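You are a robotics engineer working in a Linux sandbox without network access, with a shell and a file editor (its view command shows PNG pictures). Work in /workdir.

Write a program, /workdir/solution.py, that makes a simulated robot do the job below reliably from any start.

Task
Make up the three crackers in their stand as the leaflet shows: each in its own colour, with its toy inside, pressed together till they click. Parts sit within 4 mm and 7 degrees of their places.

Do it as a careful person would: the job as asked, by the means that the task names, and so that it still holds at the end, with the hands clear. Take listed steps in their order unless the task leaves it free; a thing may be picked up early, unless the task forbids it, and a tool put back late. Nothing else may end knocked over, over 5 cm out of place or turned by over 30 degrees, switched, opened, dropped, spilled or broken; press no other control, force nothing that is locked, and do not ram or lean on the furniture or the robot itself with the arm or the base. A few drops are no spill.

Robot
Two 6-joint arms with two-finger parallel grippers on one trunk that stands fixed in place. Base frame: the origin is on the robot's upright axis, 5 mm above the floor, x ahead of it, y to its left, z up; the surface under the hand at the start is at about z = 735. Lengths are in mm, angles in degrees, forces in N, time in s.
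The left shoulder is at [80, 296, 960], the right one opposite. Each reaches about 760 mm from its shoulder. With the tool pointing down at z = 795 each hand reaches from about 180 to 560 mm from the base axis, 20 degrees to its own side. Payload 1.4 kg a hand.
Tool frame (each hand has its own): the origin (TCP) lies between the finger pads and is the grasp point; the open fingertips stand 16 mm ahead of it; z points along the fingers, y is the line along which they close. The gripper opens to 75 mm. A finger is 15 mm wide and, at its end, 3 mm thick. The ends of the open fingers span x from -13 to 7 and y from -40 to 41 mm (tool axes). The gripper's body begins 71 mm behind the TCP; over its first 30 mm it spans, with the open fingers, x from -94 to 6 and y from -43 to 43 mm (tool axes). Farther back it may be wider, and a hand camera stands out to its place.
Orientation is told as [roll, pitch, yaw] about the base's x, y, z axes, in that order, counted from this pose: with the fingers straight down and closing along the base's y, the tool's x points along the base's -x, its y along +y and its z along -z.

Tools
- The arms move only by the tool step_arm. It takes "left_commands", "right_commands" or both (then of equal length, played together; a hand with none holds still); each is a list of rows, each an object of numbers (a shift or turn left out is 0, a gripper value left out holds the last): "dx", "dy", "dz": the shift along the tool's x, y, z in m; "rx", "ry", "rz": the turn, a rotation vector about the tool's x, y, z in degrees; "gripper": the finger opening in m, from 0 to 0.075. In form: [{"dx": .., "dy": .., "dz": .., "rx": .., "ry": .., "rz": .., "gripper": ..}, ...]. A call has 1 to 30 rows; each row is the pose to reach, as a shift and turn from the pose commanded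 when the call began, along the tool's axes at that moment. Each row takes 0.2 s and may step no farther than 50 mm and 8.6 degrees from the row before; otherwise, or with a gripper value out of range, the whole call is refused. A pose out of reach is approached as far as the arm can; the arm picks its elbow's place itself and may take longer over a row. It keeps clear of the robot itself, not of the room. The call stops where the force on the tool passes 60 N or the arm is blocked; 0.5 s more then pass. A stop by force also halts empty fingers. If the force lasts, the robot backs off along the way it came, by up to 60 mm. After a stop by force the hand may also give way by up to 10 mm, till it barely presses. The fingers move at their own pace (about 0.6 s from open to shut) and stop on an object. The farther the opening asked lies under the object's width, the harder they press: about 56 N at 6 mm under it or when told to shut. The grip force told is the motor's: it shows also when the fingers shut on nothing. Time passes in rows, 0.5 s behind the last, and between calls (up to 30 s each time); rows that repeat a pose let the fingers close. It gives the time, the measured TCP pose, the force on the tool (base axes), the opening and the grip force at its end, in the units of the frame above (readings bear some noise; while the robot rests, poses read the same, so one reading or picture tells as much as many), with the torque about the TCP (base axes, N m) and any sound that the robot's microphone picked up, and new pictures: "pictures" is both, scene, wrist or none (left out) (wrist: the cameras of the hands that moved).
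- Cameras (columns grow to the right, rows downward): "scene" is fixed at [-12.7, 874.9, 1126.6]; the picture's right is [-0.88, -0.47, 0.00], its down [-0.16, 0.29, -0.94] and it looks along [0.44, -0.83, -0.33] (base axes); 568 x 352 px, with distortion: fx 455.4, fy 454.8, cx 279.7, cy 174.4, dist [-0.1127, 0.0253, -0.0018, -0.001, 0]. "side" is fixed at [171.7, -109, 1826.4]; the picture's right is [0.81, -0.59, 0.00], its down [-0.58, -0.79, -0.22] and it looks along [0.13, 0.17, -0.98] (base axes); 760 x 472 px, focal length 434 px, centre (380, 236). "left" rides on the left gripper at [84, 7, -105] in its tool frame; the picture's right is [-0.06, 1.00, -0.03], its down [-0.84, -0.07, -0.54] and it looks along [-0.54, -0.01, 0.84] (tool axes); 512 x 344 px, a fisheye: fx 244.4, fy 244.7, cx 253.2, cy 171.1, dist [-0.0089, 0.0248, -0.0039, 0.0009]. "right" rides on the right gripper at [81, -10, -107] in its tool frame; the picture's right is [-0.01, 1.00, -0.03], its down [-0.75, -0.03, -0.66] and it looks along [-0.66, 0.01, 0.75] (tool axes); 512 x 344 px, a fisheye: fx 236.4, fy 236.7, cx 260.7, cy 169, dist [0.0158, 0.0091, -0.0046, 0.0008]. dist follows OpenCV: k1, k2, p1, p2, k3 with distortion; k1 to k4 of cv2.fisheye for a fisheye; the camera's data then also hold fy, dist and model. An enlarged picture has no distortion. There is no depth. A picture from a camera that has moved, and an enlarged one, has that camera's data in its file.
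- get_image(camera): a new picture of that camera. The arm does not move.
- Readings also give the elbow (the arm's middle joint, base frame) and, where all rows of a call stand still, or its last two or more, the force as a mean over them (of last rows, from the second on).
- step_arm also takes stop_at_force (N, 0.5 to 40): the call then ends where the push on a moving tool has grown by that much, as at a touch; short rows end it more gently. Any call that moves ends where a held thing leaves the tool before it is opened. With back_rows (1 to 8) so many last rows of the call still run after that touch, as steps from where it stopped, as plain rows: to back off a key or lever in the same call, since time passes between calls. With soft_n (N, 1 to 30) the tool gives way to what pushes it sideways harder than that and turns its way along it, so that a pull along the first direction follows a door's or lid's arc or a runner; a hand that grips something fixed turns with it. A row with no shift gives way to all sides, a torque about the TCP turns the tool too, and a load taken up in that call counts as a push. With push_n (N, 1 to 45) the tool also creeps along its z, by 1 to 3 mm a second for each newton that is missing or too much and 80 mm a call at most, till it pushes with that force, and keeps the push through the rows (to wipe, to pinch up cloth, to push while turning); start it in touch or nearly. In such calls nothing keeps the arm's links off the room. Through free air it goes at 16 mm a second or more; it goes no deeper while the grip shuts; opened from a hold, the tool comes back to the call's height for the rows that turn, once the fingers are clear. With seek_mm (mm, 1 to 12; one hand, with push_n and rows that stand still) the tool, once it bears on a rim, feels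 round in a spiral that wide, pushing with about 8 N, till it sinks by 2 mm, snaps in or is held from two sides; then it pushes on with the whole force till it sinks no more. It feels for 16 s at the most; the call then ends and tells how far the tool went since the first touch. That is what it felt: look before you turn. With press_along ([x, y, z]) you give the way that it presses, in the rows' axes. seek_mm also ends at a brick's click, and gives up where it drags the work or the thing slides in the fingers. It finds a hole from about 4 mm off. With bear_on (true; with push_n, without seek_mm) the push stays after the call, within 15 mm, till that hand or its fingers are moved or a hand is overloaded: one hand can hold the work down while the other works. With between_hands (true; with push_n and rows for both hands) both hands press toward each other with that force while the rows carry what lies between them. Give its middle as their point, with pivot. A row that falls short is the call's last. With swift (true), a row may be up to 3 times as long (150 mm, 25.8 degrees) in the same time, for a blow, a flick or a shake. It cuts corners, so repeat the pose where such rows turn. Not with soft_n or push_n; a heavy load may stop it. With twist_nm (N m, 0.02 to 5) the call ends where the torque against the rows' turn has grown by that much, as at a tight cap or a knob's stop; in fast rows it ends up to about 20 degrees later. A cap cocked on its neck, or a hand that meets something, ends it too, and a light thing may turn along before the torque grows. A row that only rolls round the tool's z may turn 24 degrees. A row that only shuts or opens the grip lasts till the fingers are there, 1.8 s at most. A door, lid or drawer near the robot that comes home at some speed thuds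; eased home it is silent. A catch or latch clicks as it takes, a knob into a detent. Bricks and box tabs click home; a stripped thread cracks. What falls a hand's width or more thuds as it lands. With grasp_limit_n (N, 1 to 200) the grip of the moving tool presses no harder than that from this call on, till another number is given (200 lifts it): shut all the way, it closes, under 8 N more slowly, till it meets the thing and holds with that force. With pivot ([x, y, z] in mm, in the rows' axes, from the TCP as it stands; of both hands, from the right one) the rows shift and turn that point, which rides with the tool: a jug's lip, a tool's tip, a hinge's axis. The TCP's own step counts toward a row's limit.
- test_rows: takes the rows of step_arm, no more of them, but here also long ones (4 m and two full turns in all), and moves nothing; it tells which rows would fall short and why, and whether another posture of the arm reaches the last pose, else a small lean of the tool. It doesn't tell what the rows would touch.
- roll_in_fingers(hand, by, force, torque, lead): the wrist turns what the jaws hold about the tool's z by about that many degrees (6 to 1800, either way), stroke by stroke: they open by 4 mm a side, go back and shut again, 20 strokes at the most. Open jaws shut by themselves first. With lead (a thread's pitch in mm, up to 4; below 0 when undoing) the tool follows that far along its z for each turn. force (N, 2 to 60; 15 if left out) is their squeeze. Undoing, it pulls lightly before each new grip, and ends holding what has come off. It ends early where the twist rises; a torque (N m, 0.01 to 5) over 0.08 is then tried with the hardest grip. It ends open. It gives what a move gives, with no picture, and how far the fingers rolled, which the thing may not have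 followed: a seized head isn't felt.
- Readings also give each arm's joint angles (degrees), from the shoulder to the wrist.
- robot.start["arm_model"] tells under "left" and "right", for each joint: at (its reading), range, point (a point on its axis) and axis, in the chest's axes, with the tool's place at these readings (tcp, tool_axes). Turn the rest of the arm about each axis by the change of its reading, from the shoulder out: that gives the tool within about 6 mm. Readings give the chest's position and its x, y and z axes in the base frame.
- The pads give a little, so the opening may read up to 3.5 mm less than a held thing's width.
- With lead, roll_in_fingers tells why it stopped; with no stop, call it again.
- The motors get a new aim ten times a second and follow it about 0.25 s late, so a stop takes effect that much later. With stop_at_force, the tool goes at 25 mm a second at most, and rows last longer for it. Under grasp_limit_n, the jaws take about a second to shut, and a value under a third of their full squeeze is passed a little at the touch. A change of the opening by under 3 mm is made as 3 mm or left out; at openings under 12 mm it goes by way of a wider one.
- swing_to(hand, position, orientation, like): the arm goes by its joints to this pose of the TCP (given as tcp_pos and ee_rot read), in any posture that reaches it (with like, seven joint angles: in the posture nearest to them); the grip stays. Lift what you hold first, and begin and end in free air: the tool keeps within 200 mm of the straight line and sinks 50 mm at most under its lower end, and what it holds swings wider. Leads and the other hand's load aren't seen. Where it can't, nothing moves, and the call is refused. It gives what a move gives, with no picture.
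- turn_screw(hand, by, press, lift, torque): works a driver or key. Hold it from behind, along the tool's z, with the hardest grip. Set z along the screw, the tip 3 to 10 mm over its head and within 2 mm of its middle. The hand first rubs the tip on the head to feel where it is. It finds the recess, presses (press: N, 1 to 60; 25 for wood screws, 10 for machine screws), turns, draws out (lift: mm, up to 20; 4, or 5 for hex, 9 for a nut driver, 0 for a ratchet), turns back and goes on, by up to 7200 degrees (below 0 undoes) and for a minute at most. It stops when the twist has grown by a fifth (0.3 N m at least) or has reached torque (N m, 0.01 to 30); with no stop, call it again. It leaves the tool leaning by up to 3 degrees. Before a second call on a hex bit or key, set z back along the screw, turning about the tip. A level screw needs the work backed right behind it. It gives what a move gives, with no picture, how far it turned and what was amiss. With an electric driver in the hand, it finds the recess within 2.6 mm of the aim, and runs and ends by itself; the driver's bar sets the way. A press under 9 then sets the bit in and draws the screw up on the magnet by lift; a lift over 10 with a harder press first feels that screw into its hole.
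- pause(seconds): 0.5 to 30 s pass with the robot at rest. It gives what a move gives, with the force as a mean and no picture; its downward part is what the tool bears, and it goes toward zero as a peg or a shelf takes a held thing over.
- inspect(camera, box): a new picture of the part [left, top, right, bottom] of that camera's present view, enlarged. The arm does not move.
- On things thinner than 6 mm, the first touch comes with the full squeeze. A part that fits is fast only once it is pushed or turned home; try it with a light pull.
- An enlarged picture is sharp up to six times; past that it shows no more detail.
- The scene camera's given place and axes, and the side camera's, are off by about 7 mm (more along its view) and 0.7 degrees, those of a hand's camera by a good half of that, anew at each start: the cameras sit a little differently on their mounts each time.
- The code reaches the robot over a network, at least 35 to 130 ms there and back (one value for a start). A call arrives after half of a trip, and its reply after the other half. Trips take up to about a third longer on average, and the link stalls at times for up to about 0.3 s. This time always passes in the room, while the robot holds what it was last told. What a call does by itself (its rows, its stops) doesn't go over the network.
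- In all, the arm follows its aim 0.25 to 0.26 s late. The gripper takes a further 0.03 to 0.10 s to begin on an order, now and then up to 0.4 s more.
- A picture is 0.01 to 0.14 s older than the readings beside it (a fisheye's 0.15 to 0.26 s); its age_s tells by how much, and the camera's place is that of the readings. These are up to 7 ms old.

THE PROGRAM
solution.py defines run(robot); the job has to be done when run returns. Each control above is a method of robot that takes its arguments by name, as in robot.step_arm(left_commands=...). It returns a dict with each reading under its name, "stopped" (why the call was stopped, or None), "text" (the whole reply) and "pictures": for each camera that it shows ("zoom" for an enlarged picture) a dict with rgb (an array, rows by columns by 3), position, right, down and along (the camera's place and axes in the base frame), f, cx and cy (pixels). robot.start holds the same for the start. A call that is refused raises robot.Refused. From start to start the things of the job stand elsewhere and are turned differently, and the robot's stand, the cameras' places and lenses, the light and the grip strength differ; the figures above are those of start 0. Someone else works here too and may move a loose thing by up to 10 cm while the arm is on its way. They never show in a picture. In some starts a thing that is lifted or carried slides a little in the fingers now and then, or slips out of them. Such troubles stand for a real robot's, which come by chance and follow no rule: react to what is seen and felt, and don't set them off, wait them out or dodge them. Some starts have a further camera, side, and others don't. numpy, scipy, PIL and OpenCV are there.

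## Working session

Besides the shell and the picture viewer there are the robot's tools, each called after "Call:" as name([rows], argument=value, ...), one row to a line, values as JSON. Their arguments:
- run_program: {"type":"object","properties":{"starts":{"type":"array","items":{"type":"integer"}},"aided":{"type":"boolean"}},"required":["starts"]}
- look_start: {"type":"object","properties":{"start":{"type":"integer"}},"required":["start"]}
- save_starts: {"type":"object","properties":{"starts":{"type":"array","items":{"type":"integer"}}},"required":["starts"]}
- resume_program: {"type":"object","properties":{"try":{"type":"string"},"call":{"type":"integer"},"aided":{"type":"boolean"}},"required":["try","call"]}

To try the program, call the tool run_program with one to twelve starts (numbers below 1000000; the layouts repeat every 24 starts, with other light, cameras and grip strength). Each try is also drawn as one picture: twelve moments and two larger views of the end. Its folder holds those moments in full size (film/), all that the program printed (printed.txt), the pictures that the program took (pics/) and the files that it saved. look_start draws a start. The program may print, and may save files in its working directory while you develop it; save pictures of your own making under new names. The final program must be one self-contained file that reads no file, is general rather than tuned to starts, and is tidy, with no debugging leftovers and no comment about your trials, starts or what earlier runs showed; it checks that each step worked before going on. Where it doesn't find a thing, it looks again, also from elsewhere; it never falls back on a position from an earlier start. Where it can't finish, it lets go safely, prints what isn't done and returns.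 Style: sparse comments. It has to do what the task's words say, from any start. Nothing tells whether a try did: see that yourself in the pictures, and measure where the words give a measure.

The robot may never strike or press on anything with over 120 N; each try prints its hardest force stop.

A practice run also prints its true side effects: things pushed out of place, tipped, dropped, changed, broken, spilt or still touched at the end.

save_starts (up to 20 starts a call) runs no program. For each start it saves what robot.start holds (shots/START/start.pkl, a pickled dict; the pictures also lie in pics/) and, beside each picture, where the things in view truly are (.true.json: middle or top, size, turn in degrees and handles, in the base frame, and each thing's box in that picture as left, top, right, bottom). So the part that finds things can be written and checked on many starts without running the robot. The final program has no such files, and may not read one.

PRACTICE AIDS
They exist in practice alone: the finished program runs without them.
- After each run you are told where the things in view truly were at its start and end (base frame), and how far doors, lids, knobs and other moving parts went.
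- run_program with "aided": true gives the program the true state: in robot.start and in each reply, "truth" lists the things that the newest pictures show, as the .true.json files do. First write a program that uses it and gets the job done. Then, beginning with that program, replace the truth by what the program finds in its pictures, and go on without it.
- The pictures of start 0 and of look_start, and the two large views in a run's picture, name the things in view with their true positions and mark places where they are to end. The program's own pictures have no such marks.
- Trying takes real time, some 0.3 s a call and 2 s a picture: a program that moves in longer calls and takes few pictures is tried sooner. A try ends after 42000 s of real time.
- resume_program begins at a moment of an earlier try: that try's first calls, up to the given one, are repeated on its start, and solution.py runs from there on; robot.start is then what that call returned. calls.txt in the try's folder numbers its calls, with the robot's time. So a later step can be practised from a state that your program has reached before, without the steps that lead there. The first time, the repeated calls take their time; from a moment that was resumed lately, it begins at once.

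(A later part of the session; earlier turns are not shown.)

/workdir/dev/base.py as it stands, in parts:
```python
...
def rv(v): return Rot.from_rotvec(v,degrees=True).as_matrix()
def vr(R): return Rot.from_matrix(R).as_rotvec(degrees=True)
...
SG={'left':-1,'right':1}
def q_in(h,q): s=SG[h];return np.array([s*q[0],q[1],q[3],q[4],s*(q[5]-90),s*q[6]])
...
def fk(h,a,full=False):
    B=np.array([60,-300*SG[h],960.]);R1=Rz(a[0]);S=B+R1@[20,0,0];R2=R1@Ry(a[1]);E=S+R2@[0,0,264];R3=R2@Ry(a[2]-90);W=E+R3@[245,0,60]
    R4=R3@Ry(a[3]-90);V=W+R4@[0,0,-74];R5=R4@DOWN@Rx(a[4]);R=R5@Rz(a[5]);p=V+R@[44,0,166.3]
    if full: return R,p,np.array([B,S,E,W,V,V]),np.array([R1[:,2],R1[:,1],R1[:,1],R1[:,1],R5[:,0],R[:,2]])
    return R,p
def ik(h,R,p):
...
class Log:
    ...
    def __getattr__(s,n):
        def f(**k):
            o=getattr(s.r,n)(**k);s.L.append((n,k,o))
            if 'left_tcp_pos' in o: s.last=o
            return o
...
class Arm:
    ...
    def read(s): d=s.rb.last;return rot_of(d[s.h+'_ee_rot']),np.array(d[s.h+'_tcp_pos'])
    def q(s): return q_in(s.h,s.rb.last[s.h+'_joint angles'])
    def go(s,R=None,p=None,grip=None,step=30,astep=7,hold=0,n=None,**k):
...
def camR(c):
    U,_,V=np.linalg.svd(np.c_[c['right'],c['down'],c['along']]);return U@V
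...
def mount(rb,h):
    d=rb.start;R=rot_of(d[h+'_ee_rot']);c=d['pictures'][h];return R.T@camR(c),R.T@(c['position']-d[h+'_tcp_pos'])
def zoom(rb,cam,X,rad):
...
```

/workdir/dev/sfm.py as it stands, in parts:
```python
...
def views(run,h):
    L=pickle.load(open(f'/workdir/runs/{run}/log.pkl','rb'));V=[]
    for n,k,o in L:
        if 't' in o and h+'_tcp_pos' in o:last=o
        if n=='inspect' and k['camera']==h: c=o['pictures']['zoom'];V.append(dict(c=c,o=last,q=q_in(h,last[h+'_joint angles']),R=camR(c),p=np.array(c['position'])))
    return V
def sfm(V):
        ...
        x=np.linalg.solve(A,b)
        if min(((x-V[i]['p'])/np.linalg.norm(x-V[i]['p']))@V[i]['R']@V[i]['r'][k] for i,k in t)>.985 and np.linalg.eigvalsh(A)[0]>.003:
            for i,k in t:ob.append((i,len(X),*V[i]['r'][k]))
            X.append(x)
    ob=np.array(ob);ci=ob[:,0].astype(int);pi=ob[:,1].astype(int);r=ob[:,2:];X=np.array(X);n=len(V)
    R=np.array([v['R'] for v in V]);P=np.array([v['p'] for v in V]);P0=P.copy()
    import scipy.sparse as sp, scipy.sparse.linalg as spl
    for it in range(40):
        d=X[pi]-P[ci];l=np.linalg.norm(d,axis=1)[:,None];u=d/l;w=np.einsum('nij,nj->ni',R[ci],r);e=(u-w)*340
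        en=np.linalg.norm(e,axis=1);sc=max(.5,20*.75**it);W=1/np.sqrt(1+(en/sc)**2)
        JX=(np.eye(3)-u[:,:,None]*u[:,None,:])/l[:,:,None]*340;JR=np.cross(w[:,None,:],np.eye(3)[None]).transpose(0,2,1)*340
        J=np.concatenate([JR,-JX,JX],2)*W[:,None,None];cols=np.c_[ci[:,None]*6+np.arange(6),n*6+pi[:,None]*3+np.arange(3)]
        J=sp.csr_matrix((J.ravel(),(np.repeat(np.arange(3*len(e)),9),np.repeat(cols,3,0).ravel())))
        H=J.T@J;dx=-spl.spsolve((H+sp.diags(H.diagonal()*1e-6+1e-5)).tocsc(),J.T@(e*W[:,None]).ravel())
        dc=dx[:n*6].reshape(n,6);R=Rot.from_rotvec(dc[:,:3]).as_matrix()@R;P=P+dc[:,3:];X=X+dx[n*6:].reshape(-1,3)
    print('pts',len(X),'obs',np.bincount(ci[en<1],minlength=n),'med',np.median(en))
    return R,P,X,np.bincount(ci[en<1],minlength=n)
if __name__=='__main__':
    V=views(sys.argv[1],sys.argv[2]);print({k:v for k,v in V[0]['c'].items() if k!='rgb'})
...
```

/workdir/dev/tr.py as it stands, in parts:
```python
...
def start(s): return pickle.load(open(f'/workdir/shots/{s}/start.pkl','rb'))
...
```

View /workdir/view/m1.png

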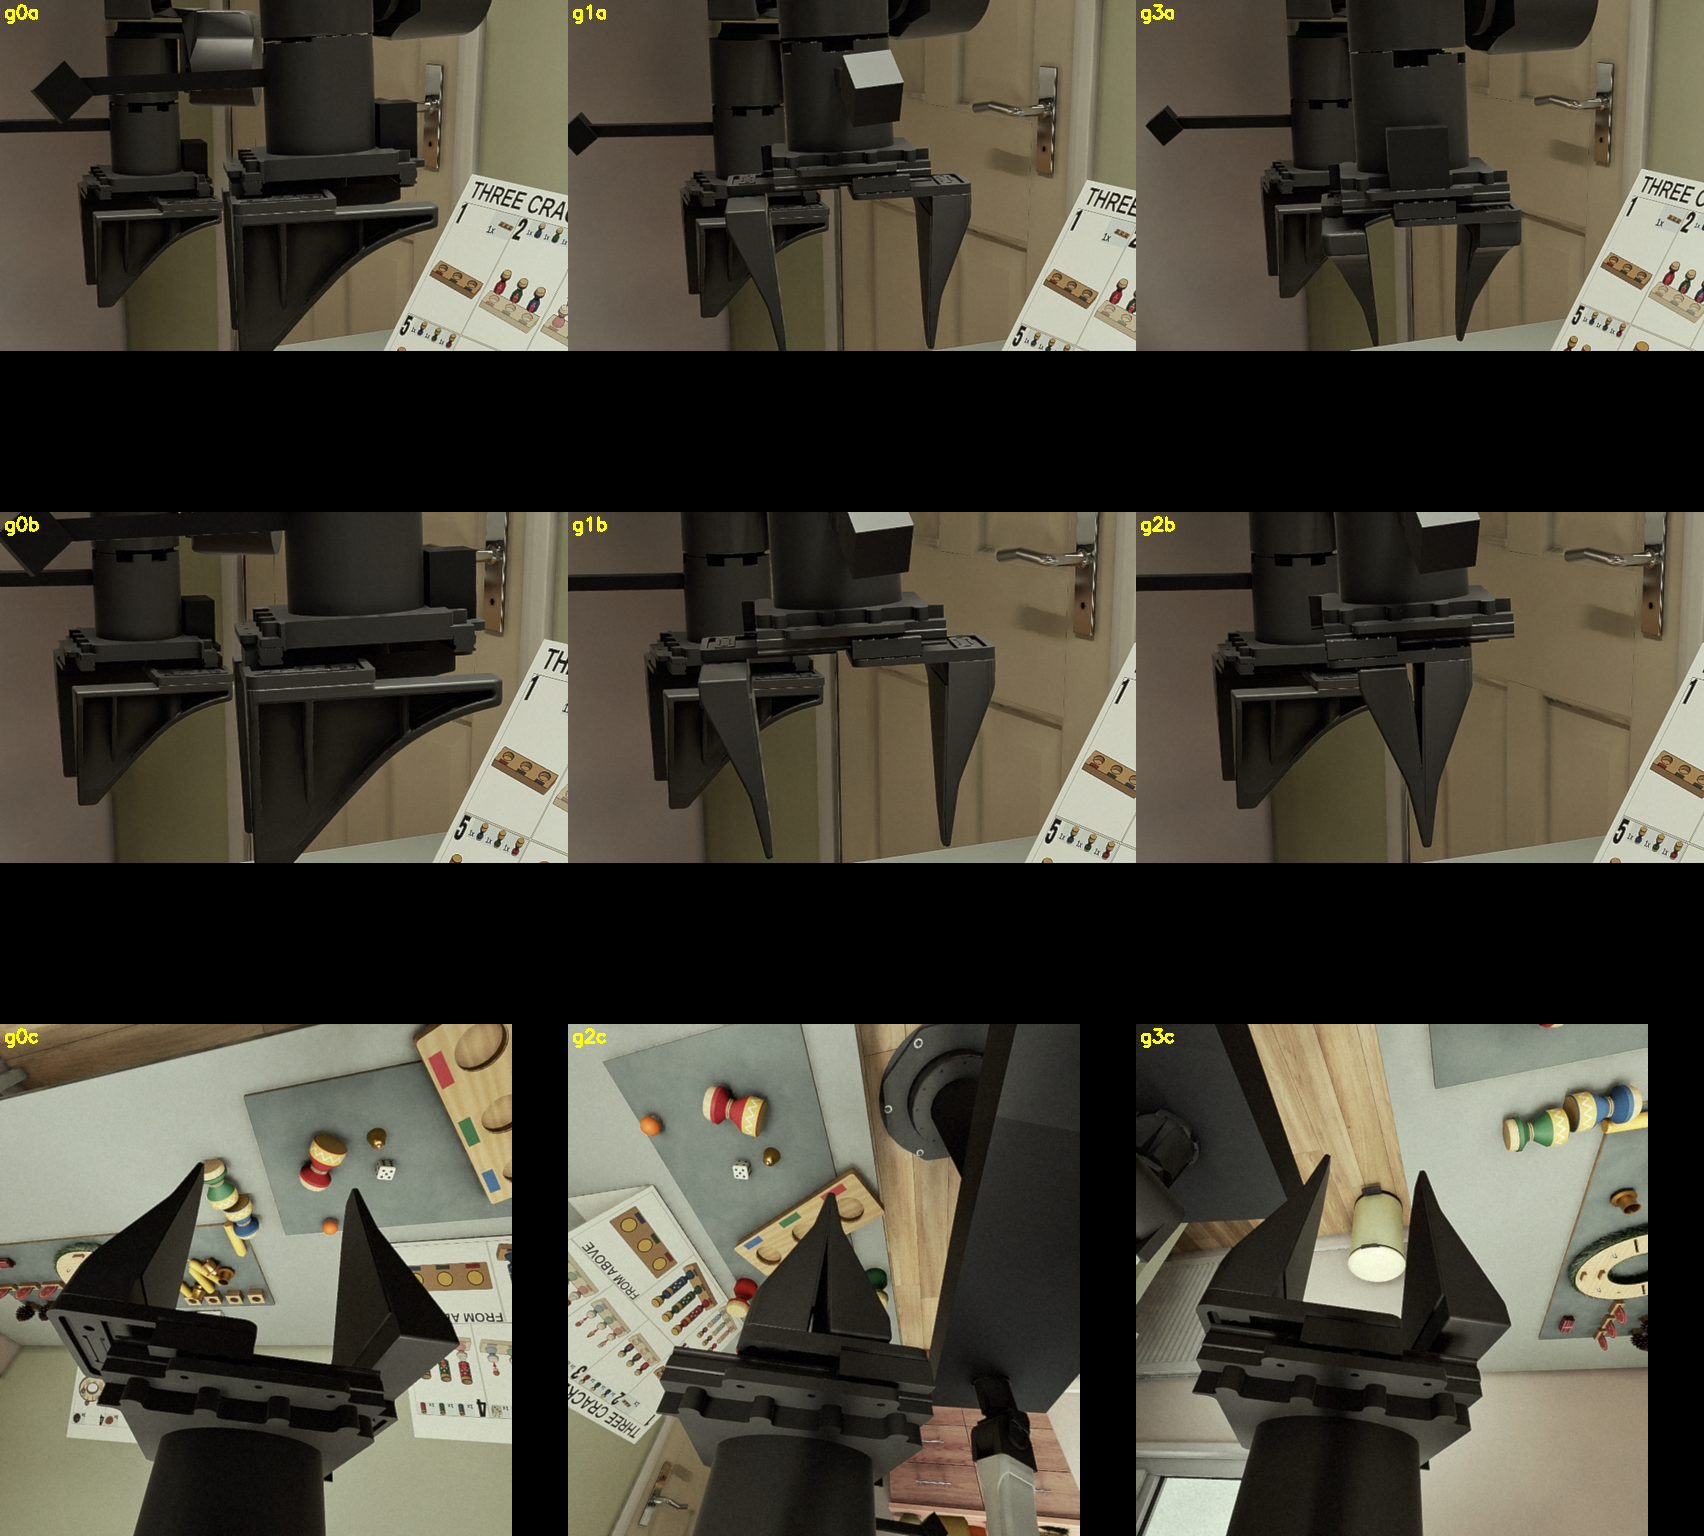

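View /workdir/view/m.png

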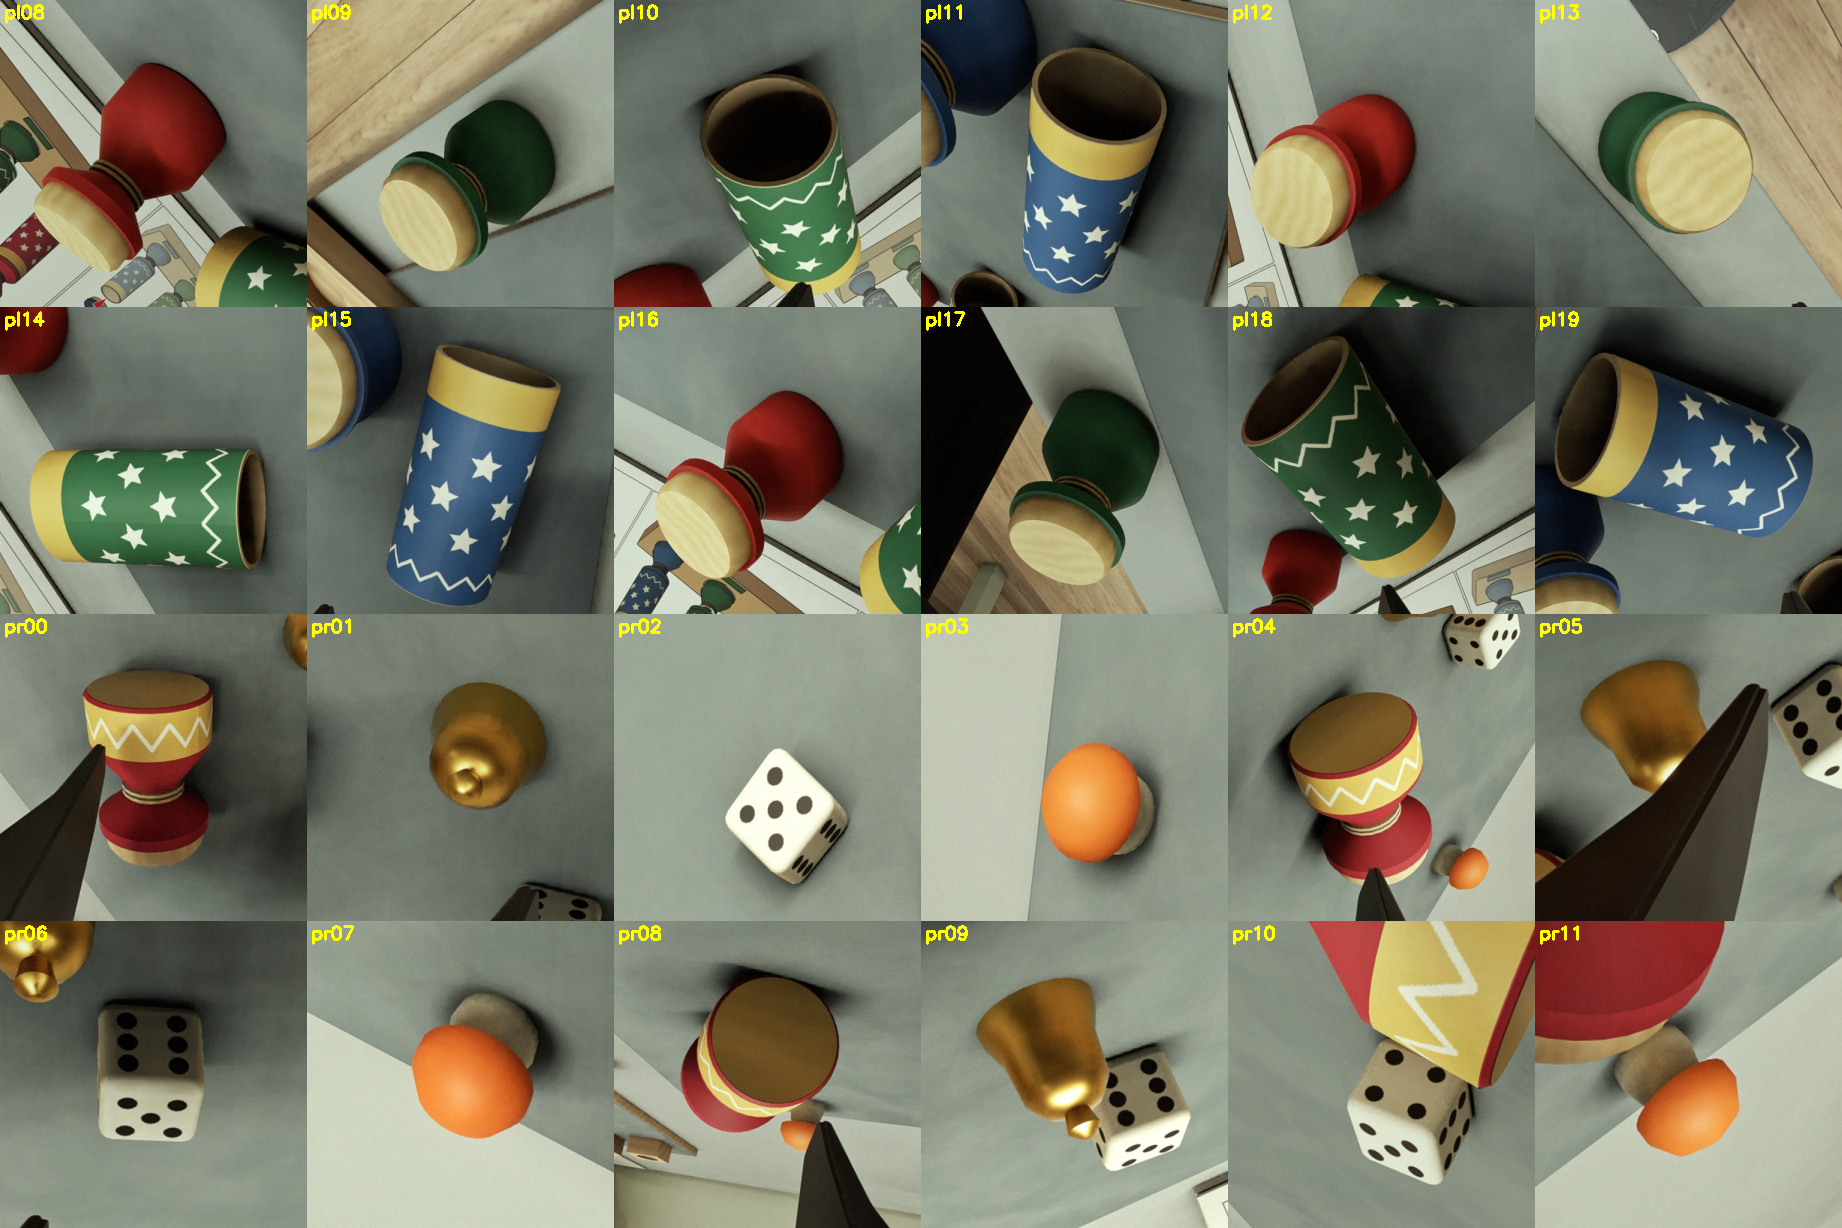

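```bash
cd /workdir/dev; cat > ba.py <<'E'
from base import *
import itertools, scipy.sparse as sp, scipy.sparse.linalg as spl
def rays(c,uv):
    uv=np.asarray(uv,float);x=(uv[:,0]+OFF-c['cx'])/c['f'];y=(uv[:,1]+OFF-c['cy'])/c.get('fy',c['f'])
    v=np.c_[x,y,np.ones(len(x))];return v/np.linalg.norm(v,axis=1)[:,None]
OFF=.5
def views(run):
    L=pickle.load(open(f'/workdir/runs/{run}/log.pkl','rb'));V=[];dq={'left':np.zeros(6),'right':np.zeros(6)};last=L[0][2]
    for n,k,o in L:
        if 'left_tcp_pos' in o:
            for h in SG:
                d=q_in(h,o[h+'_joint angles'])-q_in(h,last[h+'_joint angles']);dq[h]=np.where(abs(d)>.3,np.sign(d),dq[h])
            last=o
        if n=='inspect' and k['camera'] in SG:
            h=k['camera'];c=o['pictures']['zoom'];V.append(dict(h=h,c=c,o=last,box=k['box'],dq=dq[h],q=q_in(h,last[h+'_joint angles']),R=camR(c),p=np.array(c['position'])))
    return V
def tracks(V):
    sift=cv2.SIFT_create(contrastThreshold=0.015)
    for h in SG:
        W=[v for v in V if v['h']==h]
        G=np.array([cv2.cvtColor(v['c']['rgb'],cv2.COLOR_RGB2GRAY) for v in W]);mask=cv2.erode((np.percentile(G,70,axis=0)>75).astype(np.uint8),np.ones((15,15)))
        for v,g in zip(W,G):
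            k,d=sift.detectAndCompute(g,mask);v['uv']=np.array([a.pt for a in k])-.25;v['d']=np.sqrt(d/d.sum(1)[:,None]);v['r']=rays(v['c'],v['uv'])
    par={}
    def find(a):
        while par.setdefault(a,a)!=a:a=par[a]
        return a
    for i,j in itertools.combinations(range(len(V)),2):
        S=V[i]['d']@V[j]['d'].T;b=S.argmax(1);t=np.partition(S,-2,axis=1)[:,-2:];a=np.where((1-t[:,1]<.56*(1-t[:,0]))&(S.argmax(0)[b]==np.arange(len(b))))[0];b=b[a]
        if len(a)<20:continue
        ra,rb=V[i]['r'][a],V[j]['r'][b]
        E,ok=cv2.findEssentialMat(ra[:,:2]/ra[:,2:],rb[:,:2]/rb[:,2:],np.eye(3),cv2.USAC_FAST,.999,.002)
        if ok is None or ok.sum()<15:continue
        for x,y in zip(a[ok[:,0]>0],b[ok[:,0]>0]):par[find((i,x))]=find((j,y))
    T={}
    for a in list(par):T.setdefault(find(a),[]).append(a)
    T=[t for t in T.values() if len(t)>=3 and len({a[0] for a in t})==len(t)]
    X=[];ob=[]
    for t in T:
        A=np.zeros((3,3));b=np.zeros(3)
        for i,k in t: d=V[i]['R']@V[i]['r'][k];M=np.eye(3)-np.outer(d,d);A+=M;b+=M@V[i]['p']
        x=np.linalg.solve(A,b)
        if min(((x-V[i]['p'])/np.linalg.norm(x-V[i]['p']))@V[i]['R']@V[i]['r'][k] for i,k in t)>.985 and np.linalg.eigvalsh(A)[0]>.003:
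            for i,k in t:ob.append((i,len(X),*V[i]['r'][k]))
            X.append(x)
    return np.array(X),np.array(ob)
def grav(h,q):
    Rr,p,pts,ax=fk(h,q,True)
    ms=[(1.47,(pts[1]+pts[2])/2,1),(0.98,(pts[2]+pts[3])/2,2),(0.47,(pts[3]*.3+pts[4]*.7),3),(0.4,pts[4]+Rr[:,2]*35,4),(.7,pts[4]+Rr[:,2]*70,5)]
    return np.array([sum(np.cross(c-pts[j],[0,0,-9.81*m/1000])@ax[j] for m,c,k in ms if k>=j) for j in range(6)])
def prep(V):
    M={}
    for h in SG:
        W=[v for v in V if v['h']==h];F=[fk(h,v['q']) for v in W]
        M[h]=Rot.from_matrix([f[0].T@v['R'] for f,v in zip(F,W)]).mean().as_matrix(),np.mean([f[0].T@(v['p']-f[1]) for f,v in zip(F,W)],0)
        for v in W:
            Rt=v['R']@M[h][0].T;q=ik(h,Rt,v['p']-Rt@M[h][1]);v['q0']=v['q'];v['q']=v['q'] if q is None else q;v['g']=grav(h,v['q']);v['M']=M[h]
SIG=dict(off=np.array([1,1,1,3,3,3.]),camr=np.ones(3)*.5,camp=np.ones(3)*6,sag=np.array([.3,.3,.3,1,1,1]),sg=np.ones(6)*.3,bl=np.ones(6)*.3,base=np.array([3,3,3,.5,.5,.01]),ecc=np.ones(6),gain=np.ones(6))
def unpack(x,use):
    D={};i=0
    for h in SG:
        d={k:s*0 for k,s in SIG.items()}
        for k in use:d[k]=x[i:i+len(SIG[k])];i+=len(SIG[k])
        D[h]=d
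    return D
def campose(v,D):
    d=D[v['h']];R,p=fk(v['h'],v['q']+d['off']+d['sag']*v['g']+d['sg']*np.tanh(v['g']/.05)+d['bl']*v['dq']+d['gain']*np.radians(v['q']-[0,20,100,45,0,0]))
    B=np.array([60,-300*SG[v['h']],900.]);Rb=rv(d['base'][3:]);R=Rb@R;p=Rb@(p-B)+B+d['base'][:3]
    return R@rv(d['camr'])@v['M'][0],p+R@(v['M'][1]+d['camp'])
def solve(V,X,ob,use,its=14):
    ci=ob[:,0].astype(int);pi=ob[:,1].astype(int);r=ob[:,2:]
    sig=np.concatenate([SIG[k] for k in use]*2);x=sig*0;m=len(x)//2;hi=np.array([v['h']=='right' for v in V])
    for it in range(its):
        def poses(x):
            D=unpack(x,use);a=[campose(v,D) for v in V];return np.array([b[0] for b in a]),np.array([b[1] for b in a])
        R,P=poses(x)
        if it in(0,4):
            JC=np.zeros((len(V),6,m))
            for k in range(m):
                R2,P2=poses(x+.01*np.tile(np.eye(m)[k],2));JC[:,:3,k]=Rot.from_matrix(R2@R.transpose(0,2,1)).as_rotvec()*100;JC[:,3:,k]=(P2-P)*100
        d=X[pi]-P[ci];l=np.linalg.norm(d,axis=1)[:,None];u=d/l;w=np.einsum('nij,nj->ni',R[ci],r);e=(u-w)*340
        en=np.linalg.norm(e,axis=1);sc=max(.6,20*.6**it);W=1/np.sqrt(1+(en/sc)**2)
        JX=(np.eye(3)-u[:,:,None]*u[:,None,:])/l[:,:,None]*340;JR=np.cross(w[:,None,:],np.eye(3)[None]).transpose(0,2,1)*340
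        J=np.concatenate([np.concatenate([JR,-JX],2)@JC[ci],JX],2)*W[:,None,None];cols=np.c_[hi[ci][:,None]*m+np.arange(m),2*m+pi[:,None]*3+np.arange(3)]
        J=sp.csr_matrix((J.ravel(),(np.repeat(np.arange(3*len(e)),m+3),np.repeat(cols,3,0).ravel())))
        H=J.T@J;dx=-spl.spsolve((H+sp.diags(np.r_[1/sig**2,np.full(X.size,1e-5)])).tocsc(),J.T@(e*W[:,None]).ravel()+np.r_[x/sig**2,np.zeros(X.size)])
        x=x+dx[:2*m];X=X+dx[2*m:].reshape(-1,3)
    D=unpack(x,use);print(use,'med %.3f'%np.median(en),len(X))
    for h in SG:print('  ',h,' '.join(f'{k}{D[h][k]}' for k in use))
    return D,X
if __name__=='__main__':
    A=views('004_start4')+views('005_start4');prep(A);V=[v for v in A if v['box']==[90,0,430,228]]
    print(np.std([v['q']-v['q0'] for v in V],0))
    X,ob=tracks(V);b=['off','camr','camp']
    for ex in([],['bl'],['sg'],['sag'],['sag','sg'],['sag','sg','base'],['sag','sg','gain'],['sag','sg','bl']):D,X1=solve(V,X,ob,b+ex)
    for v in A:v['R'],v['p']=campose(v,D);v.pop('d',0)
    pickle.dump((A,D,X1),open('cal4.pkl','wb'))
E
time python3 ba.py
```

```text
[0.03 0.04 0.05 0.06 0.03 0.03]
['off', 'camr', 'camp'] med 0.653 1314
   left off[ 0.78  0.86 -0.24  0.93  0.12  5.91] camr[-0.   -0.29  0.17] camp[ 1.14 -0.   -4.02]
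   right off[ 1.6   0.48 -0.23 -0.89  2.77 -1.43] camr[ 0.27 -0.07 -0.12] camp[ 8.98  4.07 -7.78]
['off', 'camr', 'camp', 'bl'] med 0.459 1314
   left off[ 0.76  0.95 -0.19  0.78  0.12  5.76] camr[ 0.   -0.2   0.16] camp[ 0.54  0.05 -4.33] bl[-0.14 -0.05 -0.06 -0.15 -0.06 -0.02]
   right off[ 1.74  0.86 -0.84 -0.53  2.8  -1.48] camr[ 0.25 -0.08 -0.12] camp[ 8.16  4.18 -7.22] bl[-0.15 -0.01 -0.01 -0.03 -0.04 -0.02]
['off', 'camr', 'camp', 'sg'] med 0.622 1314
   left off[ 0.7   0.92 -0.26  0.76  0.07  5.79] camr[-0.05 -0.26  0.16] camp[ 0.89 -0.21 -4.17] sg[ 0.    0.08 -0.02  0.13 -0.05  0.  ]
   right off[ 1.59  0.44 -0.21 -0.96  2.77 -1.44] camr[ 0.27 -0.06 -0.12] camp[ 8.91  4.04 -7.38] sg[ 0.    0.04 -0.02  0.11  0.03  0.  ]
['off', 'camr', 'camp', 'sag'] med 0.607 1314
   left off[ 0.64  0.57 -0.39  0.87  0.1   5.72] camr[-0.05 -0.21  0.16] camp[ 0.53 -0.07 -1.26] sag[0.   0.02 0.04 0.43 0.6  0.  ]
   right off[ 1.63  0.   -0.04 -0.89  2.78 -1.35] camr[ 0.22  0.05 -0.11] camp[ 7.9   3.83 -5.37] sag[ 0.    0.03 -0.01  0.39  0.66  0.  ]
['off', 'camr', 'camp', 'sag', 'sg'] med 0.589 1314
   left off[0.64 0.47 0.06 0.65 0.1  5.63] camr[-0.06 -0.19  0.16] camp[ 0.3  -0.11 -1.59] sag[ 0.    0.03 -0.01  0.33  1.46  0.  ] sg[ 0.    0.04  0.01  0.12 -0.22  0.  ]
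   right off[ 1.7   0.04 -0.03 -0.94  2.78 -1.36] camr[ 0.23  0.04 -0.11] camp[ 7.92  3.86 -5.37] sag[ 0.    0.03 -0.01  0.36  0.55  0.  ] sg[ 0.    0.   -0.    0.06  0.03  0.  ]
['off', 'camr', 'camp', 'sag', 'sg', 'base'] med 0.553 1314
   left off[0.73 0.21 0.44 0.69 0.08 5.86] camr[-0.01 -0.29  0.17] camp[ 0.55 -0.12  0.2 ] sag[ 0.    0.05 -0.02  0.27  1.56  0.  ] sg[ 0.    0.02  0.04  0.1  -0.12  0.  ] base[ 1.6  -4.65  1.3  -0.25 -0.07  0.  ]
   right off[ 1.09 -0.37  0.11 -0.72  2.76 -1.38] camr[ 0.22  0.05 -0.11] camp[ 7.35  3.76 -5.45] sag[ 0.    0.05 -0.    0.32  0.69  0.  ] sg[ 0.   -0.03  0.01  0.06  0.02  0.  ] base[-1.6   4.65 -1.3  -0.16 -0.18  0.  ]
['off', 'camr', 'camp', 'sag', 'sg', 'gain'] med 0.532 1314
   left off[ 0.79 -0.22 -1.    1.3   0.18  5.74] camr[-0.08 -0.17  0.16] camp[ 0.19 -0.26 -0.48] sag[ 0.    0.19 -0.05  1.14  1.36  0.  ] sg[ 0.   -0.02 -0.09  0.07 -0.15  0.  ] gain[-0.22  0.04  1.43  1.47 -0.08 -0.09]
   right off[ 1.73  0.15 -1.89 -0.16  2.76 -1.41] camr[ 0.19  0.02 -0.11] camp[ 8.3   3.44 -4.89] sag[0.   0.11 0.12 0.01 2.15 0.  ] sg[ 0.    0.01 -0.17  0.09  0.03  0.  ] gain[-0.27 -0.23  0.62  0.06  0.82  0.02]
['off', 'camr', 'camp', 'sag', 'sg', 'bl'] med 0.410 1314
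   left off[0.59 0.81 0.29 0.45 0.04 5.5 ] camr[-0.01 -0.14  0.15] camp[-0.01  0.03 -2.75] sag[ 0.    0.01 -0.06  0.28  0.52  0.  ] sg[ 0.    0.07  0.03  0.15 -0.11  0.  ] bl[-0.15 -0.03 -0.07 -0.09 -0.14 -0.01]
   right off[ 1.79  0.62 -0.8  -0.65  2.8  -1.44] camr[ 0.22 -0.01 -0.11] camp[ 7.62  3.98 -5.55] sag[0.   0.02 0.03 0.25 0.45 0.  ] sg[ 0.    0.06 -0.07  0.08  0.03  0.  ] bl[-0.15 -0.01 -0.   -0.01 -0.04 -0.03]
real	0m38.795s
user	1m2.974s
sys	0m1.208s
```

```bash
cd /workdir/dev; cat > surv.py <<'E'
from base import *
rng=np.random.default_rng(0)
al=np.array([-.61,0,.79]);al/=np.linalg.norm(al);Rm=np.c_[[0,1,0],np.cross(al,[0,1,0]),al];pm=np.array([82,8,-106.])
G=np.array([(x,y,765) for x in range(190,700,40) for y in range(-40,640,40)],float)
def cam(a,x=np.zeros(12)):
    R,p=fk('left',a+x[:6]);return R@rv(x[6:9])@Rm,p+R@(pm+x[9:])
C=[]
while len(C)<2500:
    a=rng.uniform([-50,-25,60,35,-35,-80],[45,35,130,84,35,80]).round()
    R,p,pts,ax=fk('left',a,True);Rc,pc=cam(a)
    K=np.array([p+R@k for k in([0,45,16],[0,-45,16],[-95,65,-65],[-95,-65,-65],[105,0,-106],[-44,0,-240])])
    if K[:,2].min()<925 or K[:,0].max()>510 or K[:,1].min()<70 or K[:,0].min()<185:continue
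    v=(G-pc)@Rc;u=v[:,:2]/v[:,2:]
    vis=(v[:,2]>0)&(abs(u[:,0])<1)&(u[:,1]>-1.3)&((u[:,1]<-.1)|((abs(u[:,0])>.55)&(u[:,1]<.1)))
    w=vis*np.clip(330/v[:,2],0,1)
    if w.sum()<45:continue
    J=np.array([np.r_[vr(cam(a,e)[0]@Rc.T)*5,cam(a,e)[1]-pc] for e in np.eye(12)*.1]).T*10
    Jg=np.array([np.r_[e*5,np.cross(np.radians(e),pc-[350,300,800])] for e in np.eye(3)]+[np.r_[0,0,0,e] for e in np.eye(3)]+[np.r_[0,0,0,(pc-[350,300,800])/100]]).T
    C.append((a,w,np.c_[J,Jg]))
pr=np.diag(1/np.r_[1,1,1,3,3,3,.4,.4,.4,4,4,4,9,9,9,99,99,99,9]**2)
def score(S,show=False):
    w=sum(C[i][1] for i in S);H=pr+sum(C[i][2].T@C[i][2] for i in S)*2;sd=np.sqrt(np.diag(np.linalg.inv(H)))
    if show:print(sd);print(w.reshape(13,-1).round(0).astype(int))
    return -np.exp(-w*.9).mean()*20-sd[[12,13]].sum()*3-sd[17]*.3-sd[18]*2-sd[[3,4]].sum()
S=list(range(7));b=score(S)
for it in range(5):
    for k in range(7):
        for i in range(len(C)):
            T=S[:];T[k]=i;s=score(T)
            if s>b:b=s;S=T
score(S,True)
import itertools
best=min(itertools.permutations(S),key=lambda P:sum(abs(C[i][0]-C[j][0]).max() for i,j in zip(P,P[1:])))
for i in best:print(C[i][0].astype(int).tolist(),fk('left',C[i][0])[1])
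E
time python3 surv.py
```

```text
[0.99 0.18 0.34 0.26 0.09 0.4  0.06 0.06 0.39 0.47 0.92 0.9  0.09 0.11 1.   0.92 5.06 1.37 0.27]
[[3 3 3 3 3 3 3 3 4 4 3 3 3 3 3 3 3]
 [3 3 3 3 3 3 4 5 3 4 3 3 3 3 3 3 3]
 [2 3 3 3 3 4 4 4 3 4 4 3 4 3 3 3 3]
 [2 2 3 3 4 4 4 4 5 5 5 5 4 4 3 3 3]
 [2 2 2 4 4 5 5 5 5 5 5 5 5 4 4 3 3]
 [3 3 4 4 4 4 4 5 5 5 5 5 5 4 4 4 4]
 [3 4 4 4 4 4 4 4 4 4 4 5 5 5 4 4 3]
 [3 4 4 4 4 4 4 4 4 5 5 4 4 4 4 3 3]
 [3 4 4 4 4 4 4 4 4 6 5 4 4 4 4 4 3]
 [3 3 4 4 4 4 4 4 5 6 4 4 4 4 4 4 4]
 [3 3 3 3 4 4 4 4 4 5 5 4 4 3 3 4 4]
 [2 2 2 3 3 4 4 4 4 5 4 5 4 3 3 3 3]
 [2 2 2 3 3 3 3 4 5 4 4 4 4 3 3 3 3]]
[26, 23, 81, 82, 33, -77] [ 426.16  337.81 1013.92]
[-23, 0, 83, 84, -17, -64] [ 333.09  195.82 1070.74]
[-42, 3, 123, 77, -31, 28] [241.43 275.72 953.81]
[-17, 31, 76, 83, -27, 64] [430.29 302.59 974.27]
[-16, -11, 86, 83, -4, 32] [ 305.51  265.87 1105.62]
[3, -18, 129, 47, 30, 67] [324.12 265.7  951.93]
[41, 21, 68, 77, 26, 73] [ 388.35  538.94 1032.89]
real	0m9.808s
user	0m9.935s
sys	0m0.056s
```

```bash
cd /workdir/dev; cat >> base.py <<'E'
def rows_for(A,Q,grip=None):
    rows=[]
    for q in Q:
        R,p=fk(A.h,q);r=dict(zip(('dx','dy','dz','rx','ry','rz'),map(float,np.r_[A.R.T@(p-A.p)/1000,vr(A.R.T@R)])))
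        if grip is not None:r['gripper']=grip/1000
        rows.append(r)
    A.R,A.p=R,p;A.qc=np.array(Q[-1],float)
    return rows
def nsteps(h,a,b):
    F=[fk(h,a+(b-a)*t) for t in np.linspace(0,1,11)]
    return int(np.ceil(10*max(max(np.linalg.norm(f[1]-g[1])/45,np.linalg.norm(vr(f[0].T@g[0]))/8) for f,g in zip(F,F[1:]))+1e-6))
def both(rb,arms,goals,hold=2):
    S=[getattr(A,'qc',A.q()) for A in arms];n=max(nsteps(A.h,a,b) for A,a,b in zip(arms,S,goals));T=np.minimum(1,np.arange(1,n+hold+1)/n)
    for i in range(0,len(T),30):
        o=rb.step_arm(**{A.h+'_commands':rows_for(A,[a+(b-a)*t for t in T[i:i+30]]) for A,a,b in zip(arms,S,goals)})
        if o['stopped']:print(o['text'])
SURVEY=np.array([[26, 23, 81, 82, 33, -77],[-23, 0, 83, 84, -17, -64],[-42, 3, 123, 77, -31, 28],[-17, 31, 76, 83, -27, 64],[-16, -11, 86, 83, -4, 32],[3, -18, 129, 47, 30, 67],[41, 21, 68, 77, 26, 73]],float)
MIR=np.array([-1,1,1,1,-1,-1])
E
cat > e3.py <<'E'
def main(rb):
    A=Arm(rb,'right');B=Arm(rb,'left')
    T={t['name']:np.array(t['centre']) for t in rb.start['truth']}
    for i,q in enumerate(SURVEY):
        both(rb,[B,A],[q,q*MIR])
        for h in SG: rb.inspect(camera=h,box=[90,0,430,228])
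        if i==4:
            b=T['cracker board'];zoom(rb,'left' if b[1]>0 else 'right',T.get('cracker leaflet',b+[300,0,130]),260)
        if i in (1,4):
          for h in SG:
            Rm,pm=mount(rb,h);R,p=(A if h=='right' else B).read()
            ok=[]
            for n,X in T.items():
                v=Rm.T@(R.T@(X-p)-pm);u=v/v[2]
                if abs(u[0])<.9 and -.7<u[1]<-.1 and not any(k in n for k in('board','leaf','candle')):ok.append((('cracker' in n),v[2],n))
            for _,_,n in sorted(ok)[::2][:2]:zoom(rb,h,T[n],110 if 'stand' in n else 60 if 'cracker' in n else 35)
E
cat base.py e3.py > ../solution.py
```

```text
(no output)
```

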